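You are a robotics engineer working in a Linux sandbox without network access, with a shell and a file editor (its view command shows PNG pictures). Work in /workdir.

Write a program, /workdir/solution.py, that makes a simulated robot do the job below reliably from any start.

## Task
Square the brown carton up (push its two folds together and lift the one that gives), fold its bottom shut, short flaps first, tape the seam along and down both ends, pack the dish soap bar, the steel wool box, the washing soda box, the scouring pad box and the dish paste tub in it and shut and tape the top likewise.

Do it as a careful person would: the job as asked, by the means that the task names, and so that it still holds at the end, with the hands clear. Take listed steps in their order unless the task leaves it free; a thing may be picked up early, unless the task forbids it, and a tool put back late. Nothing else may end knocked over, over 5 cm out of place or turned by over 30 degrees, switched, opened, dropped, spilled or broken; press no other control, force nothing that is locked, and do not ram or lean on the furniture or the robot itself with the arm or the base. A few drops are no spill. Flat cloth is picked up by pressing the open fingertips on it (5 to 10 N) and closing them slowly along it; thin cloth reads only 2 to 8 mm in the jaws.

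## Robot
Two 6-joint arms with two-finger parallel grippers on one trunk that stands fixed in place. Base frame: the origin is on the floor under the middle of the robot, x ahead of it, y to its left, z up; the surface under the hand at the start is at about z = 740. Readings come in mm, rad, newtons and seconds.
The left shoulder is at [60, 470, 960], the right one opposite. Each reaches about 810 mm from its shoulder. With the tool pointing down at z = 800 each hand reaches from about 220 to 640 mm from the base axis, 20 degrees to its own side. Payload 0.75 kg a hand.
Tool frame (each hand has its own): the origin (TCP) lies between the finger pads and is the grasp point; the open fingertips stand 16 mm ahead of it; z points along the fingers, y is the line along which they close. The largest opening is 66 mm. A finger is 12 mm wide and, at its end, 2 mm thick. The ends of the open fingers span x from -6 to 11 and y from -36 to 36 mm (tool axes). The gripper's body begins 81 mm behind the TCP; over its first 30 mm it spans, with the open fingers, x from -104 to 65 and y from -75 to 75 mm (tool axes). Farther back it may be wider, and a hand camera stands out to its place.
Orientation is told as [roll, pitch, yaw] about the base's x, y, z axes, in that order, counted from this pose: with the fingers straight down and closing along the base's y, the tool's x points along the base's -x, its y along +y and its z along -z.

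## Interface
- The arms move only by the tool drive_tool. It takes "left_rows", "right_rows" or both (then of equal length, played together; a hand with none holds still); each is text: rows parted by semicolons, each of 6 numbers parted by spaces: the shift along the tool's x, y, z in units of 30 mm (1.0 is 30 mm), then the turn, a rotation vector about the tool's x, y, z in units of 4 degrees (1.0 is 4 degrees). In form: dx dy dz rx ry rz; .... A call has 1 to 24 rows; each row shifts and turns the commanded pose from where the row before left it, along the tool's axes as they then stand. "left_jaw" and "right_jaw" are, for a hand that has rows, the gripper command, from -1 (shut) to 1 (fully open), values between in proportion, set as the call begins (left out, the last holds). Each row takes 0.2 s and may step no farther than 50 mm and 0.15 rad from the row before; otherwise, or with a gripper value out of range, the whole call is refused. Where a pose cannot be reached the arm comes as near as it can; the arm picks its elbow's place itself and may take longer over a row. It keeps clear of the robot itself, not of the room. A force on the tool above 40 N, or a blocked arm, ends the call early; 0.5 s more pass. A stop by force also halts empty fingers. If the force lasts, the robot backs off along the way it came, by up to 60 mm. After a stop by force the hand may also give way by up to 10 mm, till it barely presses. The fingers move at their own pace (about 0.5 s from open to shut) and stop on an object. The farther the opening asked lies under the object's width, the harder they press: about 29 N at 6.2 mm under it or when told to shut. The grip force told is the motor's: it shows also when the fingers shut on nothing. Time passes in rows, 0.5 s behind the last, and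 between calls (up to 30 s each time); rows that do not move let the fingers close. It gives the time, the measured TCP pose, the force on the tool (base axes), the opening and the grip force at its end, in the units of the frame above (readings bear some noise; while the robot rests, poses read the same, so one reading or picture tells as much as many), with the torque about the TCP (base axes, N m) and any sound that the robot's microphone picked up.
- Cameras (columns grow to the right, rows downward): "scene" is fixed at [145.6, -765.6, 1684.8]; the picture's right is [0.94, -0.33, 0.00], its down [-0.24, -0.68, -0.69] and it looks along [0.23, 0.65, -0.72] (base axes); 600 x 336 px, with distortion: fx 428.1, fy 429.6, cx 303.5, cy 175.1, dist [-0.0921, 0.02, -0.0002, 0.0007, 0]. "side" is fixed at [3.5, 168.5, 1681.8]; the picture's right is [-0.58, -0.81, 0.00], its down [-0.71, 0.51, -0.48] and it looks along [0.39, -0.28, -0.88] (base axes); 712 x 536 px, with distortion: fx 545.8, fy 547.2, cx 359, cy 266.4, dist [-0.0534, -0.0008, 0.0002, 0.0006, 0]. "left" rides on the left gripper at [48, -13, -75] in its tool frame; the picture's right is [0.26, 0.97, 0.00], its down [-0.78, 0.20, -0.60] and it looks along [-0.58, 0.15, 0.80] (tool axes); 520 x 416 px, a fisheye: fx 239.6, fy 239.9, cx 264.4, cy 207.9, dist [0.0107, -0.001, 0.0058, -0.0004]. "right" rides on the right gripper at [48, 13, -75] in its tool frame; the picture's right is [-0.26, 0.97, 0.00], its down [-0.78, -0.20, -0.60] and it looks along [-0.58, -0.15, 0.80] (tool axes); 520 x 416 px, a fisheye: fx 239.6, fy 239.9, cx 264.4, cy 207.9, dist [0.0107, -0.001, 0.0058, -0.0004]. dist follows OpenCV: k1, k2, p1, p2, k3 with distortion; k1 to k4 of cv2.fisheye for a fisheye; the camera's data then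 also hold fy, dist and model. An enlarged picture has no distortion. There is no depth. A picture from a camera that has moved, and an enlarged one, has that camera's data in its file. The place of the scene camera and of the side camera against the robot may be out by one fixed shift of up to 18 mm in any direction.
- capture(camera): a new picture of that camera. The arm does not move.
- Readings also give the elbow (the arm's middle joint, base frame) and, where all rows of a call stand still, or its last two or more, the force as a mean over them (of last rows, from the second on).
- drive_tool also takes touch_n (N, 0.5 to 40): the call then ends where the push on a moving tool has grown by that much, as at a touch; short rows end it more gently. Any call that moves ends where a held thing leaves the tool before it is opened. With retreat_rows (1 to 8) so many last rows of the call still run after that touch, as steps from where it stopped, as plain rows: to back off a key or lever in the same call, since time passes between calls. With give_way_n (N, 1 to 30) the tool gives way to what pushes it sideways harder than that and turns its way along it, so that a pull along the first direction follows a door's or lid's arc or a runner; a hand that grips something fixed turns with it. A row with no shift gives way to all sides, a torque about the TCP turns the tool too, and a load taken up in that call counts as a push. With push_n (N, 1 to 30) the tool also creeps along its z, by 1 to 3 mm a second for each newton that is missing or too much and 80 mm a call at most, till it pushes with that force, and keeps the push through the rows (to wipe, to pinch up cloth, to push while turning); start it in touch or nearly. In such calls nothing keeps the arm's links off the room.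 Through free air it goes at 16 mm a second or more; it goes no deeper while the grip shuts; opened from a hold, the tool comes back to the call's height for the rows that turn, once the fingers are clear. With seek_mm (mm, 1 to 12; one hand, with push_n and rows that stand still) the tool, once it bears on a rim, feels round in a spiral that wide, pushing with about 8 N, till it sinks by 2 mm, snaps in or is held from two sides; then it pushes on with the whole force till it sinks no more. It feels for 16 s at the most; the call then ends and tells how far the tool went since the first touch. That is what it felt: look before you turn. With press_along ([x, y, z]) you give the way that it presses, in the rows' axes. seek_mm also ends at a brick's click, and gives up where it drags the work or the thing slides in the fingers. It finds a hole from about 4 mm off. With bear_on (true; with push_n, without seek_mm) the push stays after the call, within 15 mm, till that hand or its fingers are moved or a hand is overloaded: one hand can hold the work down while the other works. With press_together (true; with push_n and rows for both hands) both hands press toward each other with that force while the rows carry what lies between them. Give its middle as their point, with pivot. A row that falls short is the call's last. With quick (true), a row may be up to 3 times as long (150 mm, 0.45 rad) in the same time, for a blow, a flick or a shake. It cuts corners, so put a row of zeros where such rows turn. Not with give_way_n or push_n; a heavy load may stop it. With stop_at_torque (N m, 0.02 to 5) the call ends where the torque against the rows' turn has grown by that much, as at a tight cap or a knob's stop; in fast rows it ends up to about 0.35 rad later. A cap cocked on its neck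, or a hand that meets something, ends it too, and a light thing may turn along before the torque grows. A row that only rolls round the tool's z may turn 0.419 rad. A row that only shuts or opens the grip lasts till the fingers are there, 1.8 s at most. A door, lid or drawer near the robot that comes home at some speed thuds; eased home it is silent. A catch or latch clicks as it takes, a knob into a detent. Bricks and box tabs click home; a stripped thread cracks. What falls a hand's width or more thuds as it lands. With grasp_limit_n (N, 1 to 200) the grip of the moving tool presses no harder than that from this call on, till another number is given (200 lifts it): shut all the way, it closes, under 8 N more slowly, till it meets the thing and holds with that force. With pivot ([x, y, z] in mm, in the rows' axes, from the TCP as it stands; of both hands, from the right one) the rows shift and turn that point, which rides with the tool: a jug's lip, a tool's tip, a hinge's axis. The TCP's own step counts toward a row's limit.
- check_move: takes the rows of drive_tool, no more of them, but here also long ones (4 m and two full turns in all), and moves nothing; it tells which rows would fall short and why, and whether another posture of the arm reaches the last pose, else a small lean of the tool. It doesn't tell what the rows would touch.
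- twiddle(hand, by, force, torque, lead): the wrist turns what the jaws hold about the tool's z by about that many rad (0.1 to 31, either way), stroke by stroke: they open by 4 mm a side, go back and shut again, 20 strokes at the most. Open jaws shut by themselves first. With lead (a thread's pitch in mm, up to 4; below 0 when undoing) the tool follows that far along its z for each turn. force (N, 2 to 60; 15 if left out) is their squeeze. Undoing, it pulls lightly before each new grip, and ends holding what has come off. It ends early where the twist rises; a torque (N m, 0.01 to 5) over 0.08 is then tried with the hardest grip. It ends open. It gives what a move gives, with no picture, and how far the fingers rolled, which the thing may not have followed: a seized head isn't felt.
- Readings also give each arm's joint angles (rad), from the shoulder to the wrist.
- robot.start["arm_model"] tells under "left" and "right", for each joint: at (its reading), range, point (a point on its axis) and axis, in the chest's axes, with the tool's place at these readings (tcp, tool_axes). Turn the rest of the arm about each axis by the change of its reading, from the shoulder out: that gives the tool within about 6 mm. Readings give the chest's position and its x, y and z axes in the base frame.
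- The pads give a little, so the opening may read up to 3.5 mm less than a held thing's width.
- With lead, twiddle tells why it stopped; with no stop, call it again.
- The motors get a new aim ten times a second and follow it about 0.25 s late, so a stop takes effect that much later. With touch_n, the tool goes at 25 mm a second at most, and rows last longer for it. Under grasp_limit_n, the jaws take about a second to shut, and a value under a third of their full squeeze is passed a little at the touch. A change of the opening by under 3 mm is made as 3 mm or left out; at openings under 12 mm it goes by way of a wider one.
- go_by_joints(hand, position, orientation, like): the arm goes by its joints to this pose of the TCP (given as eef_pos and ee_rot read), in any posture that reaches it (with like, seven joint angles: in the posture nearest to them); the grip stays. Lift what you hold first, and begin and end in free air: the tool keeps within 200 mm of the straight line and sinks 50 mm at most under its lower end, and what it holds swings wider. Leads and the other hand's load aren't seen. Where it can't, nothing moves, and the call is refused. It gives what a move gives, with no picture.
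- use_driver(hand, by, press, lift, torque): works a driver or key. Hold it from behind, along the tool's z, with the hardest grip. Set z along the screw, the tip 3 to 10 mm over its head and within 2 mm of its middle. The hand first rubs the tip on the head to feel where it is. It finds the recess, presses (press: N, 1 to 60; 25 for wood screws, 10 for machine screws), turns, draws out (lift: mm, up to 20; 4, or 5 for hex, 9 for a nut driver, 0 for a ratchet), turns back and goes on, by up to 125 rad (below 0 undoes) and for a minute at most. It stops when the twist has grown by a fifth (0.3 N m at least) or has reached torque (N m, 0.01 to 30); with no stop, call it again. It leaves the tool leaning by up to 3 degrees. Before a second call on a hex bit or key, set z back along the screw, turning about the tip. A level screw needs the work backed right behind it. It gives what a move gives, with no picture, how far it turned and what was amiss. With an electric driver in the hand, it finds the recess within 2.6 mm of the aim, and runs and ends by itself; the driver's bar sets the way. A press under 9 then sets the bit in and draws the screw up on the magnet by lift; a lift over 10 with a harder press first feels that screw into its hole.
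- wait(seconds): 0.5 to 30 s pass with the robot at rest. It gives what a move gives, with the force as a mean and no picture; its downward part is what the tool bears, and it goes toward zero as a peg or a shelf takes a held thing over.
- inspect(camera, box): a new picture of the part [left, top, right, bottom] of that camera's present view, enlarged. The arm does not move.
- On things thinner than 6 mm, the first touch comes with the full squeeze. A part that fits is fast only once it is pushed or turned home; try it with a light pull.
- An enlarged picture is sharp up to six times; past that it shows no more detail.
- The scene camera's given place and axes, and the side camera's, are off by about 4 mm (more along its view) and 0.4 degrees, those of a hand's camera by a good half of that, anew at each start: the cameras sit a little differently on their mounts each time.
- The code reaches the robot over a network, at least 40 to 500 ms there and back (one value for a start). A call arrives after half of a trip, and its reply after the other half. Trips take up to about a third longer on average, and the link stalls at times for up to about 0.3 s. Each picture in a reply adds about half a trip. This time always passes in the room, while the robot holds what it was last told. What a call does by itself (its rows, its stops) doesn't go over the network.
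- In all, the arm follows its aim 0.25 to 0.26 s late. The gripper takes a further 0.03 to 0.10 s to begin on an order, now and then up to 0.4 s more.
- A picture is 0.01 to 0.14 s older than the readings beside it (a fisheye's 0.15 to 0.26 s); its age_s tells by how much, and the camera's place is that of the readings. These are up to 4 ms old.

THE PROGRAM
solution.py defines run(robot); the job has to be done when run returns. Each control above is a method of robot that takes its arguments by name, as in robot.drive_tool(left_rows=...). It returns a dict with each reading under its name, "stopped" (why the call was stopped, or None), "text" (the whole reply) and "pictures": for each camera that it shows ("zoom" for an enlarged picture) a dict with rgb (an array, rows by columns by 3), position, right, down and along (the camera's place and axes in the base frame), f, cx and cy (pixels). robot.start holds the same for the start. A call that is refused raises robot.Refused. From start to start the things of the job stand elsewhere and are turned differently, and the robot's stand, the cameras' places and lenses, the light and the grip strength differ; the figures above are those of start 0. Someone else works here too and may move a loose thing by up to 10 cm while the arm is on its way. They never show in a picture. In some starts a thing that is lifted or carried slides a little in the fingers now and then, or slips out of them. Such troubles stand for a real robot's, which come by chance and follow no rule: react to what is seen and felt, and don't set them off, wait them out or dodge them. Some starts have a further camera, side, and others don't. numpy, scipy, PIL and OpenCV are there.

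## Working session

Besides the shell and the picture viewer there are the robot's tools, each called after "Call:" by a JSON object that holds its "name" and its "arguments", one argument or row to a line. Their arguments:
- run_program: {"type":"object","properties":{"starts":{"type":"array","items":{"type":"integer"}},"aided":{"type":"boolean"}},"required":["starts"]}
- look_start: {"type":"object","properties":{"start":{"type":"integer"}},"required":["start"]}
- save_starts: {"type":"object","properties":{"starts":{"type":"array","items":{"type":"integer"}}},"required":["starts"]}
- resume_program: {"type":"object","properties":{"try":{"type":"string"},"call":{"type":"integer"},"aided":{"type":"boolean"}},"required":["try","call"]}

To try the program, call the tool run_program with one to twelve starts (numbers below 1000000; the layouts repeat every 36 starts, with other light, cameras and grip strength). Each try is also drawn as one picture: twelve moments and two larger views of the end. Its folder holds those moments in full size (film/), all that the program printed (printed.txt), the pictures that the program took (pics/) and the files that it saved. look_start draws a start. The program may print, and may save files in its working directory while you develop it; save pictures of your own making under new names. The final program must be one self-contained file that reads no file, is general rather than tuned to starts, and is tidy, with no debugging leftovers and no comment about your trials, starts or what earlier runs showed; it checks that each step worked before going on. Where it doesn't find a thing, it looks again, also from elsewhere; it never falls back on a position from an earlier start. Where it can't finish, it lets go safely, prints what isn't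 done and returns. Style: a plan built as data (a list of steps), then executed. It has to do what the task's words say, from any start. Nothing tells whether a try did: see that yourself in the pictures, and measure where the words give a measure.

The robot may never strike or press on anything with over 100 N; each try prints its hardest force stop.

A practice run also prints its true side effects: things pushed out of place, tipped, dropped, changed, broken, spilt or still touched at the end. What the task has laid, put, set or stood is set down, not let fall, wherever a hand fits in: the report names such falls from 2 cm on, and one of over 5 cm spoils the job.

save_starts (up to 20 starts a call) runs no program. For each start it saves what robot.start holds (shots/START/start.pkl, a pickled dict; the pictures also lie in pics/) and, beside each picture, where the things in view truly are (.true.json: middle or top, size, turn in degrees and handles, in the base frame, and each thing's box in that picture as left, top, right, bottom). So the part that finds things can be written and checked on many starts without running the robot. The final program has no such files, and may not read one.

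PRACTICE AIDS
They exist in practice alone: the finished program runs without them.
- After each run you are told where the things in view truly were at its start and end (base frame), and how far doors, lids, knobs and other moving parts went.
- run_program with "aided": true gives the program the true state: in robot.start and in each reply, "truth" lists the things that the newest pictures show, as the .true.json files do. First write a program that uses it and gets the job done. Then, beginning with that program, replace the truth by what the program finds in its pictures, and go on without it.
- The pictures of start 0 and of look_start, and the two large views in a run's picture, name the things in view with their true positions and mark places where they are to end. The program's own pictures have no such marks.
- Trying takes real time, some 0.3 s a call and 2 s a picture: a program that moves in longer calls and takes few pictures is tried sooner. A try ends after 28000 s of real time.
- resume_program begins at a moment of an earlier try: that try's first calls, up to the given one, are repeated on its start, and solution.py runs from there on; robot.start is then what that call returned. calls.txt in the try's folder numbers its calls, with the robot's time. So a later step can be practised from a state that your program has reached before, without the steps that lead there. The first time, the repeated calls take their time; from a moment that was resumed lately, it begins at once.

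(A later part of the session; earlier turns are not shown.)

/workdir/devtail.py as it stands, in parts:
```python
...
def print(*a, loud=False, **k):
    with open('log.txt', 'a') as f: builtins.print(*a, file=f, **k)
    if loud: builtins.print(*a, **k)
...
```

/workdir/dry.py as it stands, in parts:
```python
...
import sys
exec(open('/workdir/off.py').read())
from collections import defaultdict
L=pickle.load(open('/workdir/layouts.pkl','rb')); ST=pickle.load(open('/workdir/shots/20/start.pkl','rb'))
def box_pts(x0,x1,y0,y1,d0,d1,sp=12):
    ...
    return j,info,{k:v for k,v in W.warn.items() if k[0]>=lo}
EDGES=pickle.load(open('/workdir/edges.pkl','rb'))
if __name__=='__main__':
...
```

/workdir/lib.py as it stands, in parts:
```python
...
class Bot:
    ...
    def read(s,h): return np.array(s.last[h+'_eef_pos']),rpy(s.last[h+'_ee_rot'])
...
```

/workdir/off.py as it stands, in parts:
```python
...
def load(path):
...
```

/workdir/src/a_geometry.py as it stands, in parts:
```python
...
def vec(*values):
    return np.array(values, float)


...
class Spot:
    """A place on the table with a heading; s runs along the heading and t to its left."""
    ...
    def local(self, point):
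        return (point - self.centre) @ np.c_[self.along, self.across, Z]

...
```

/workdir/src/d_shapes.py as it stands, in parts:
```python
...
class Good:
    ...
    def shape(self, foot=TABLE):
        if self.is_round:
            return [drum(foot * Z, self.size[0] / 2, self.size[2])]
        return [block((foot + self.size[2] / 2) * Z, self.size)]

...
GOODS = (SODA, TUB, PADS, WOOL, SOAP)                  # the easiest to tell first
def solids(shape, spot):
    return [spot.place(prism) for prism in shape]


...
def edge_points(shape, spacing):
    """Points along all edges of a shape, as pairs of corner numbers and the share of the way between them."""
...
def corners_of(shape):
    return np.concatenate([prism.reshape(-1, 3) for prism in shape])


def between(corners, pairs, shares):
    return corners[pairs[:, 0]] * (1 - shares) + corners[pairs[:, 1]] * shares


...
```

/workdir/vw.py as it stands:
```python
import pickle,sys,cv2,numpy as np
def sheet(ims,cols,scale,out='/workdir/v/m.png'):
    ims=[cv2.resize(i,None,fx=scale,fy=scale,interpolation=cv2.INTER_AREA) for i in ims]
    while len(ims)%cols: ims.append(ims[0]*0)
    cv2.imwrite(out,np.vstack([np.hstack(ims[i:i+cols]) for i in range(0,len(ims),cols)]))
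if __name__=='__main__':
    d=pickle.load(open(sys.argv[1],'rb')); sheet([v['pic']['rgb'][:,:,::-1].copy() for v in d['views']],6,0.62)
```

View /workdir/v/a.png

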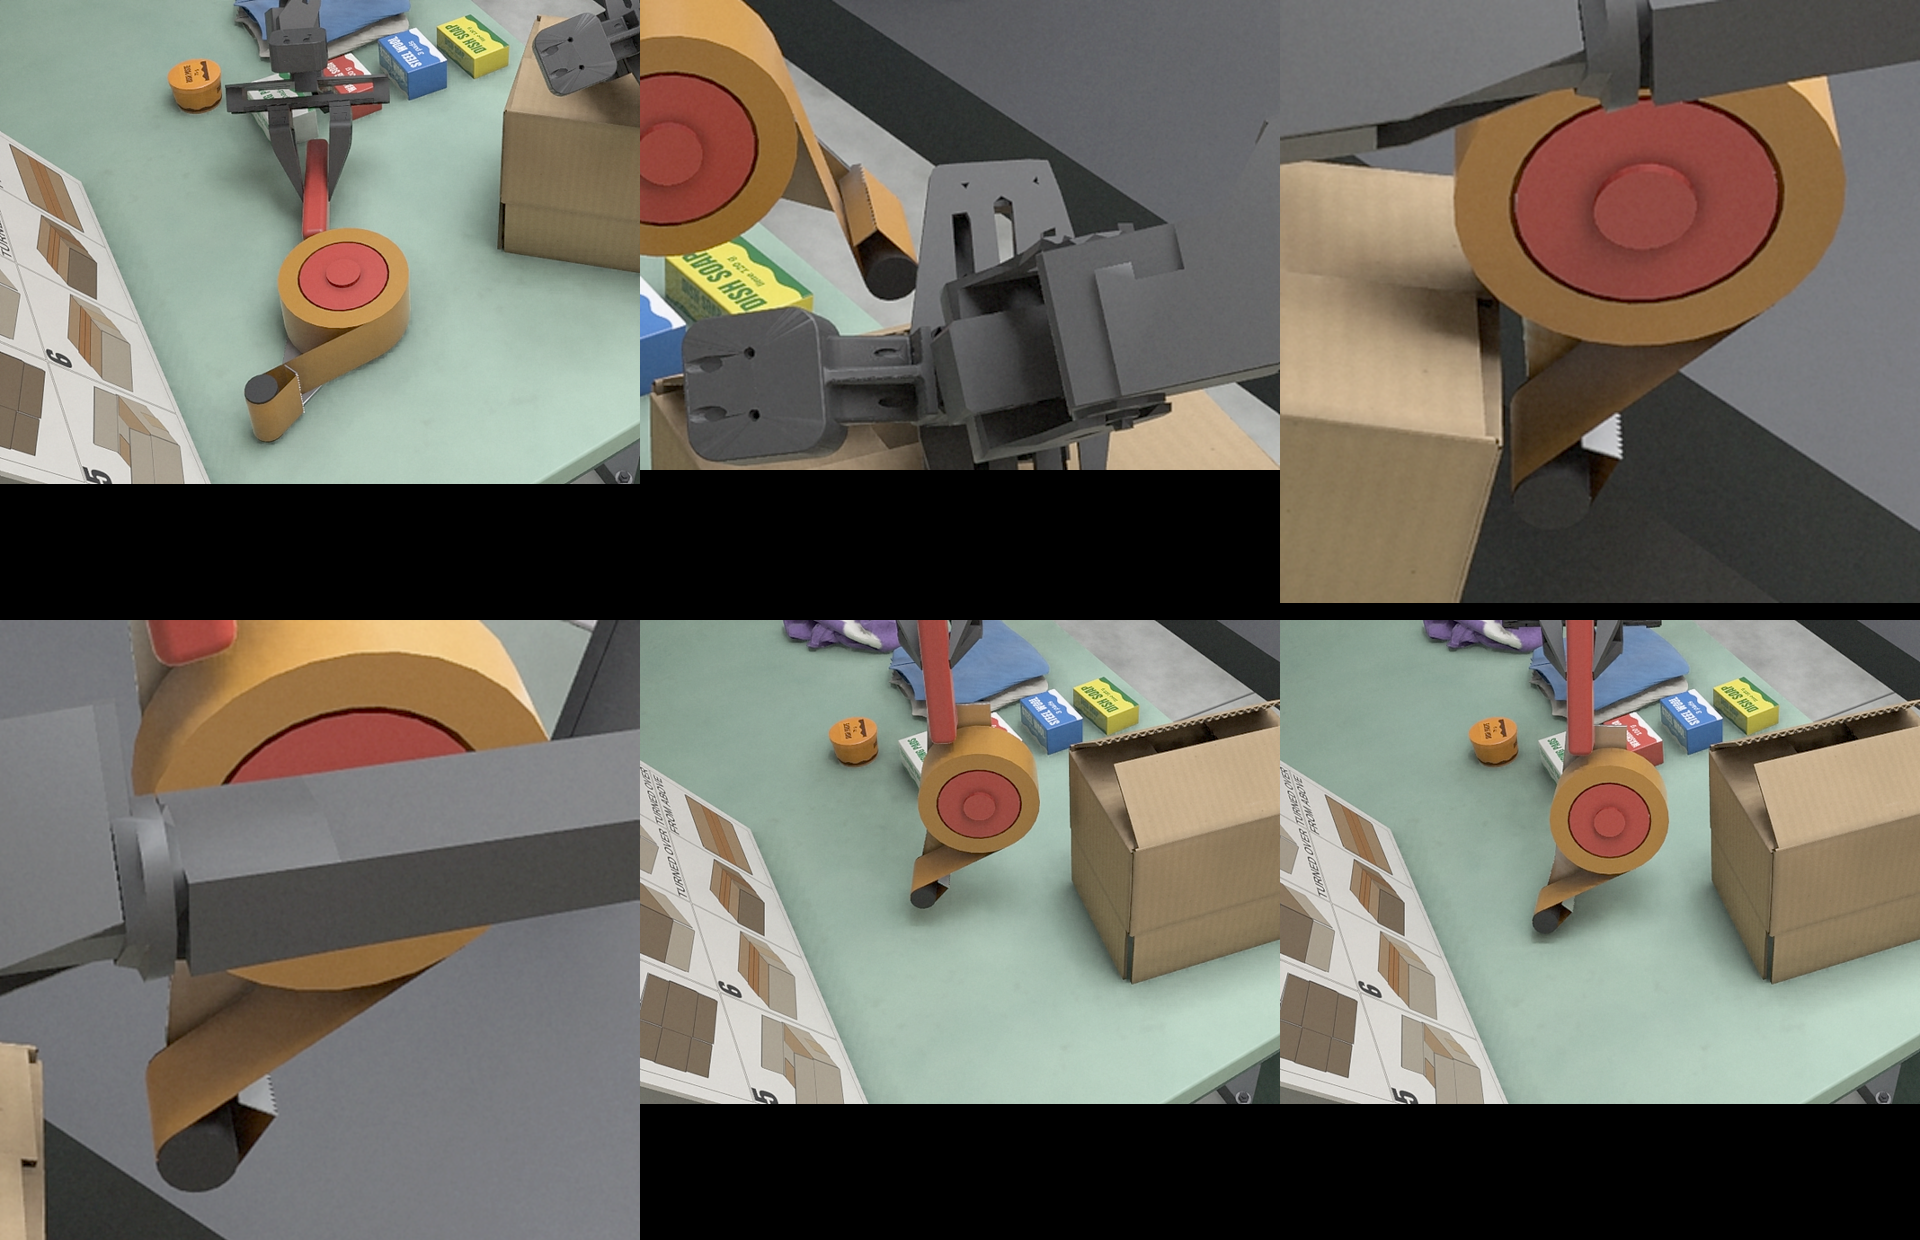

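```bash
cd /workdir
python3 - <<'E'
exec(open('/workdir/off.py').read())
L=pickle.load(open('layouts.pkl','rb')); ED=pickle.load(open('edges.pkl','rb'))
for l in range(36):
    flat=Spot(vec(408,ED[l][1]-202),90); best=[]
    for g in GOODS:
        p=L[l]['goods'][g.name]; sh=solids(g.shape(),Spot(p[:2],p[2])); pr,s=edge_points(sh,3); P=flat.local(between(corners_of(sh),pr,s))
        m=abs(P[:,1])<34; n=abs(P[:,1])<122
        best.append((P[m,0].max() if m.any() else -999,P[n,0].max() if n.any() else -999))
    b=np.max(best,0)
    if b[0]>-215 or b[1]>-200: print(l,ED[l],b.round())
E
R=runs/069_start9; grep -n "tape:" $R/log.txt | cut -c1-40; ls $R/pics | grep -v json | grep -v zoom | awk -F_ '$1>236 && $1<262' | tr '\n' ' '
```

```text
3 (270, 225) [-215. -211.]
9 (220, 175) [-201. -180.]
10 (270, 325) [-197. -196.]
11 (270, 225) [-212. -206.]
12 (270, 275) [-205. -205.]
15 (270, 325) [-199. -198.]
16 (220, 275) [-196. -196.]
22 (270, 225) [-182. -182.]
23 (220, 225) [-214. -205.]
24 (220, 375) [-210. -208.]
32 (270, 225) [-158. -158.]
33 (270, 325) [-173. -173.]
35 (270, 225) [-256. -197.]
76:   eyes #215 tape: [[0.87, 0.88, 0.12
77:   eyes #215 tape: [[0.69, 0.7, 0.76,
78:   eyes #215 tape: [[0.21, 0.2, 0.19]
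241_right.png 243_left.png 244_right.png 245_left.png 246_right.png 248_right.png 256_left.png 257_right.png 
```

```bash
cd /workdir && wc -l src/*
```

```text
  118 src/a_geometry.py
   97 src/b_arms.py
  186 src/c_rig.py
  152 src/d_shapes.py
  164 src/e_views.py
   80 src/f_calibrate.py
  164 src/g_eyes.py
  365 src/m_job.py
  243 src/n_gun.py
   97 src/o_pack.py
   33 src/z_plan.py
 1699 total
```

```bash
cd /workdir && cat src/a_geometry.py src/b_arms.py src/c_rig.py
```

```text
"""Square up a flat carton, tape its bottom, pack five things in it and tape its top."""
import cv2
import numpy as np

# ---------------------------------------------------------------- geometry

X, Y, Z = np.eye(3)
TABLE = 740.0
HANDS = ("left", "right")
SIDES = {"left": 1, "right": -1}


class Trouble(Exception):
    """A step cannot go on."""


def vec(*values):
    return np.array(values, float)


def unit(v):
    return np.asarray(v, float) / np.linalg.norm(v)


def capped(v, length):
    return v * min(1, length / (np.linalg.norm(v) + 1e-9))


def sin(degrees):
    return np.sin(np.radians(degrees))


def cos(degrees):
    return np.cos(np.radians(degrees))


def wrap(degrees, period=360):
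    return (degrees + period / 2) % period - period / 2


def heading(degrees):
    return vec(cos(degrees), sin(degrees), 0)


def bearing(v):
    return np.degrees(np.arctan2(v[1], v[0]))


def at_height(p, z):
    return vec(p[0], p[1], z)


def rot_exp(v):
    return cv2.Rodrigues(np.asarray(v, float))[0]


def rot_log(R):
    v = vec(R[2, 1] - R[1, 2], R[0, 2] - R[2, 0], R[1, 0] - R[0, 1]) / 2
    s, c = np.linalg.norm(v), (np.trace(R) - 1) / 2
    if s < 1e-6:
        return v if c > 0 else cv2.Rodrigues(R)[0].ravel()
    return v * np.arctan2(s, c) / s


def turn(axis, degrees):
    return rot_exp(unit(axis) * np.radians(degrees))


def about_y(a):
    c, s = np.cos(a), np.sin(a)
    return np.array([[c, 0, s], [0, 1, 0], [-s, 0, c]])


def about_z(a):
    c, s = np.cos(a), np.sin(a)
    return np.array([[c, -s, 0], [s, c, 0], [0, 0, 1]])


def tool_frame(fingers, closing):
    """The hand's axes, given the way its fingers point and the line along which they close."""
    z = unit(fingers)
    y = unit(closing - z * (closing @ z))
    return np.c_[np.cross(y, z), y, z]


def pointing(azimuth, dip):
    """An upright hand whose fingers point toward the azimuth, dipped below the level."""
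    return tool_frame(heading(azimuth) * cos(dip) - Z * sin(dip), heading(azimuth + 90))


def on_edge(azimuth, dip, side=1):
    """The same hand rolled a quarter turn, so that the flat of a fingertip is what touches."""
    return pointing(azimuth, dip) @ about_z(side * np.pi / 2)


class Spot:
    """A place on the table with a heading; s runs along the heading and t to its left."""

    def __init__(self, centre, yaw):
        self.centre, self.yaw = at_height(centre, 0), yaw
        self.along, self.across = heading(yaw), heading(yaw + 90)

    def at(self, s, t, z):
        return self.centre + s * self.along + t * self.across + z * Z

    def place(self, points):
        return self.centre + points @ np.array([self.along, self.across, Z])

    def local(self, point):
        return (point - self.centre) @ np.c_[self.along, self.across, Z]

    def toward(self, other, share):
        return Spot(self.centre + share * (other.centre - self.centre), self.yaw + share * wrap(other.yaw - self.yaw))

    def near(self, other, mm, degrees):
        return np.linalg.norm(self.centre - other.centre) < mm and abs(wrap(self.yaw - other.yaw)) < degrees


# ---------------------------------------------------------------- arms

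TIP = vec(3, 0, 16)                                    # fingertips in the tool frame
JOINT_STIFFNESS = vec(150, 200, 350, 55, 150, 20)      # N m / rad
JOINT_LAG = vec(2.5, 8, 7, 1, 4, 2) / 1000             # rad lost to friction
SHOULDER_LIFT = vec(0, 1, 0, 0, 0, 0)                  # the joint that carries the arm's weight
NO_PUSH = np.zeros(6)
HAND_DOWN = np.diag([-1.0, 1, -1])
WRIST_BENT = vec(0, 0, 0, 0, 1, 0)                     # picks the usual one of the two wrist postures


class Arm:
    """Kinematics of one arm, and what it was last told."""

    def __init__(self, name, start):
        model = start["arm_model"][name]
        used = [0, 1, 3, 4, 5, 6]
        points = np.array(model["point"])[used]
        self.name = name
        self.shoulder = points[1] + start["chest position"]
        self.limits = np.array(model["range"])[used]
        self.upper = np.linalg.norm(points[2] - points[1])
        self.fore = np.linalg.norm(points[4] - points[2])
        self.hand = np.linalg.norm(np.array(model["tcp"]) - points[4])
        self.crank = np.arcsin(59.6 / self.upper)      # the upper arm is cranked forward
        self.signs = vec(-1, 1, 1, -1, 1, -1) if name == "left" else np.ones(6)   # the left arm counts mirrored
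        self.set_errors(np.zeros(17))
        self.trim = np.zeros(6)
        self.way = np.zeros(6)                         # the way each joint last moved
        self.push = NO_PUSH
        self.told = self.aim_q = None

    def set_errors(self, errors):
        """How the real arm departs from its drawing: in its joints, at its base and in its camera's seat."""
        self.errors, self.offset, self.base_shift, self.seat_shift = errors, errors[:6], errors[8:11], errors[14:]
        self.base_tilt, self.seat_turn = rot_exp([*errors[6:8], 0]), rot_exp(errors[11:14])

    def true_pose(self, q):
        """Where the tool truly is at these motor angles."""
        p, R = self.forward(q + self.offset)
        return self.shoulder + self.base_shift + self.base_tilt @ (p - self.shoulder), self.base_tilt @ R

    def true_angles(self, p, R, near=WRIST_BENT):
        """The motor angles that truly bring the tool to the pose."""
        p = self.shoulder + (p - self.shoulder - self.base_shift) @ self.base_tilt
        return self.inverse(p, self.base_tilt.T @ R, near) - self.offset

    def chain(self, q):
        base = about_z(q[0])
        upper = base @ about_y(q[1] + self.crank)
        fore = base @ about_y(q[1] + q[2])
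        rolled = fore @ about_z(q[3])
        R = rolled @ about_y(q[4]) @ about_z(q[5])
        elbow = self.shoulder + self.upper * upper[:, 2]
        wrist = elbow + self.fore * fore[:, 2]
        points = [self.shoulder, self.shoulder, elbow, wrist, wrist, wrist]
        axes = [Z, base[:, 1], base[:, 1], fore[:, 2], rolled[:, 1], R[:, 2]]
        return wrist + self.hand * R[:, 2], R, np.array(points), np.array(axes)

    def forward(self, q):
        return self.chain(q)[:2]

    def stretch(self, p, R):
        return np.linalg.norm(p - self.hand * R[:, 2] - self.shoulder)

    def solutions(self, p, R):
        """Both wrist postures that give the pose, whether or not the joints allow them."""
        w = p - self.hand * R[:, 2] - self.shoulder
        span = min(np.linalg.norm(w), self.upper + self.fore - 1e-6)
        bend = np.arccos((span ** 2 - self.upper ** 2 - self.fore ** 2) / (2 * self.upper * self.fore))
        lead = np.arctan2(self.fore * np.sin(bend), self.upper + self.fore * np.cos(bend))
        q0 = np.arctan2(w[1], w[0])
        q1 = np.arctan2(np.hypot(w[0], w[1]), w[2]) - lead - self.crank
        q2 = bend + self.crank
        M = (about_z(q0) @ about_y(q1 + q2)).T @ R
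        pitch = np.arccos(np.clip(M[2, 2], -1, 1))
        return [vec(q0, q1, q2, np.arctan2(s * M[1, 2], s * M[0, 2]), s * pitch,
                    np.arctan2(s * M[2, 1], -s * M[2, 0])) for s in (1, -1)]

    def inverse(self, p, R, near):
        return min(self.solutions(p, R), key=lambda q: abs(q[3] - near[3]) + 3 * abs(q[4] - near[4]))

    def room(self, q):
        """How far (rad) the posture is from the nearest joint limit."""
        return min((q - self.limits[:, 0]).min(), (self.limits[:, 1] - q).min())

    def reaches(self, waypoint, stretch=572):
        p, R = waypoint[:2]
        return self.stretch(p, R) < stretch and self.room(self.true_angles(p, R)) > 0.015

    def command(self, q, way, push):
        """The pose to ask for so that the soft joints come to rest at q while the tool exerts push."""
        p, _, points, axes = self.chain(q)
        torque = np.cross(axes, p - points) @ push[:3] / 1000 + axes @ push[3:]
        load = SHOULDER_LIFT * 1.3e-3 * np.hypot(*(points[4] - self.shoulder)[:2]) / 62
        sag = 1.385 * load - SHOULDER_LIFT * 4.9e-3
        return self.forward(q + (JOINT_LAG + load) * way - sag + self.trim + torque / JOINT_STIFFNESS)


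def wrench(R, point, force):
    """Force and moment at the TCP when a point of the tool exerts the force."""
    return np.r_[force, np.cross(R @ point, force) / 1000]


def way(place, R, force=(0, 0, 0), point=TIP):
    """A waypoint that brings a point of the tool to the place, where it exerts the force."""
    return place - R @ point, R, wrench(R, point, force)


def shifted(waypoint, shift):
    return waypoint[0] + shift, waypoint[1], waypoint[2]


def looking(hand, target, azimuth, dip, distance, roll=0):
    """A waypoint at which the hand's camera sees the target past the open fingers."""
    toward = pointing(azimuth, dip)
    return way(target - distance * toward[:, 2], toward @ about_z(np.radians(roll)) @ about_y(np.radians(12)),
               point=vec(48, -13 * SIDES[hand], -75))


PARKED = {hand: looking(hand, vec(410, 30, 790), -70 * side, 46, 480) for hand, side in SIDES.items()}


class Rig:
    """Both arms, driven through waypoints in true coordinates."""

    def __init__(self, robot):
        self.robot, self.now = robot, robot.start
        self.arms = {hand: Arm(hand, robot.start) for hand in HANDS}
        self.sounds = ""
        for hand in HANDS:
            self.take_over(hand)

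    def call(self, name, **arguments):
        reply = getattr(self.robot, name)(**arguments)
        if "left_eef_pos" in reply:
            self.now = reply
        self.sounds += " ".join(line for line in reply["text"].split("\n") if "heard" in line)
        return reply

    def reading(self, hand):
        roll, pitch, yaw = self.now[hand + "_ee_rot"]
        R = about_z(yaw) @ about_y(pitch) @ rot_exp(X * roll) @ HAND_DOWN
        return vec(*self.now[hand + "_eef_pos"]), R

    def angles(self, hand):
        arm = self.arms[hand]
        return arm.inverse(*self.reading(hand), arm.signs * np.delete(self.now[hand + "_joint angles"], 2))

    def pose(self, hand):
        return self.arms[hand].true_pose(self.angles(hand))

    def tip(self, hand, point=TIP):
        p, R = self.pose(hand)
        return p + R @ point

    def force(self, hand):
        return vec(*self.now[hand + "_force"])

    def opening(self, hand):
        return self.now[hand + "_grip_width"]

    def aim(self, hand):
        arm = self.arms[hand]
        return (*arm.true_pose(arm.aim_q), arm.push)

    def lag(self, hand):
        """How far the fingertips stand from where they were sent."""
        p, R, _ = self.aim(hand)
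        return self.tip(hand) - p - R @ TIP

    def take_over(self, hand):
        """Go on from the measured pose, which is what the robot is holding."""
        arm = self.arms[hand]
        arm.told, arm.aim_q = self.reading(hand), self.angles(hand)
        arm.way, arm.push = np.zeros(6), NO_PUSH

    def leg(self, hand, start, q, goal):
        """The way between two waypoints, as a function of the share done: straight, or by the joints in a wide turn."""
        arm = self.arms[hand]
        spin = rot_log(start[1].T @ goal[1])
        change = arm.true_angles(*goal[:2]) - q

        def at(share):
            p, R = start[0] + (goal[0] - start[0]) * share, start[1] @ rot_exp(spin * share)
            if np.linalg.norm(spin) > 0.7 and 0 < share < 1:
                swung, R = arm.true_pose(q + change * share)
                p = at_height(swung, max(swung[2], p[2]))
            return p, R, start[2] + (goal[2] - start[2]) * share
        return at

    def move(self, left=(), right=(), step=30, spin=7, hold=0, jaws=None, **options):
        """Run the hands through their waypoints together. Tells whether they went all the way."""
        routes = {hand: route for hand, route in zip(HANDS, (left, right)) if len(route)}
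        rows = {hand: [(self.aim(hand), self.arms[hand].aim_q, self.arms[hand].way)] for hand in routes}
        for index in range(max(map(len, routes.values()))):
            count, legs = 1, {}
            for hand, route in routes.items():
                goal, (start, q, _) = route[min(index, len(route) - 1)], rows[hand][-1]
                legs[hand] = self.leg(hand, start, q, goal)
                marks = [legs[hand](share) for share in np.linspace(0, 1, 7)]
                for a, b in zip(marks, marks[1:]):
                    needs = (np.linalg.norm(b[0] - a[0]) / step, np.degrees(np.linalg.norm(rot_log(a[1].T @ b[1]))) / spin,
                             np.linalg.norm(b[2][:3] - a[2][:3]) / 4)
                    count = max(count, int(np.ceil(6 * max(needs) - 1e-6)))
            for hand in routes:
                for k in range(1, count + 1):
                    waypoint, (_, before, trend) = legs[hand](k / count), rows[hand][-1]
                    q = self.arms[hand].true_angles(*waypoint[:2], before)
                    rows[hand].append((waypoint, q, np.clip(trend + (q - before) / 0.005, -1, 1)))
        return self.play({hand: found[1:] + found[-1:] * hold for hand, found in rows.items()}, jaws or {}, options)

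    def play(self, rows, jaws, options):
        total = len(next(iter(rows.values())))
        for part in np.array_split(np.arange(total), -(-total // 24)):
            arguments = dict(options)
            for hand in rows:
                arm, words = self.arms[hand], []
                for index in part:
                    (_, _, arm.push), arm.aim_q, arm.way = rows[hand][index]
                    (p, R), (goal_p, goal_R) = arm.told, arm.command(arm.aim_q, arm.way, arm.push)
                    shift, spin = capped(R.T @ (goal_p - p), 49), capped(rot_log(R.T @ goal_R), 0.148)
                    words.append(" ".join(f"{x:.5f}" for x in np.r_[shift / 30, np.degrees(spin) / 4]))
                    arm.told = p + R @ shift, R @ rot_exp(spin)
                arguments[hand + "_rows"] = ";".join(words)
                if hand in jaws:
                    arguments[hand + "_jaw"] = float(np.clip(jaws[hand] / 33 - 1, -1, 1))
            reply = self.call("drive_tool", **arguments)
            if reply["stopped"] or "out of reach" in reply["text"]:
                self.regain(rows, reply)
                return False
        return True

    def regain(self, hands, reply):
        """After a call that ended early, make the robot hold a pose that is known."""
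        if "now the measured one" in reply["text"]:
            for hand in HANDS:
                self.take_over(hand)
            return
        for hand in hands:
            self.take_over(hand)
            try:
                self.call("go_by_joints", hand=hand, position=list(self.now[hand + "_eef_pos"]),
                          orientation=list(self.now[hand + "_ee_rot"]), like=list(self.now[hand + "_joint angles"]))
            except self.robot.Refused:
                pass

    def go(self, hand, *route, jaw=None, **options):
        return self.move(**{hand: route}, jaws=None if jaw is None else {hand: jaw}, **options)

    def park(self, *hands):
        """Open the hands and bring them to where they are out of the way and see the work."""
        away = [hand for hand in hands or HANDS if np.linalg.norm(self.aim(hand)[0] - PARKED[hand][0]) > 1]
        if away:
            self.move(**{hand: [PARKED[hand]] for hand in away}, jaws=dict.fromkeys(away, 66), step=40, spin=8, hold=2)

    def both(self, *stages, **options):
        """Run both hands through stages, each a function from a hand's side (1 left, -1 right) to its waypoint."""
        return self.move(**{hand: [stage(side) for stage in stages] for hand, side in SIDES.items()}, **options)

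    def shift(self, hand, by, **options):
        return self.go(hand, shifted(self.aim(hand), by), **options)

    def grip(self, hand, width, **options):
        return self.go(hand, self.aim(hand), jaw=width, hold=2, **options)

    def settle(self, *hands, within=1.5):
        """Work off what friction and sag have left of the way, in free air."""
        for _ in range(3):
            rows = {}
            for hand in hands:
                arm = self.arms[hand]
                if np.linalg.norm(self.pose(hand)[0] - self.aim(hand)[0]) > within:
                    error = arm.aim_q - self.angles(hand)
                    large = abs(error) > 0.0015
                    arm.trim = np.clip(arm.trim + error * large * np.where(error * arm.way > 0, 1, 0.5), -0.04, 0.04)
                    rows[hand] = [(self.aim(hand), arm.aim_q, np.where(large, np.sign(error), arm.way))] * 2
            if not rows:
                return
            self.play(rows, {}, {})

    def wait(self, seconds):
        self.call("wait", seconds=seconds)
```

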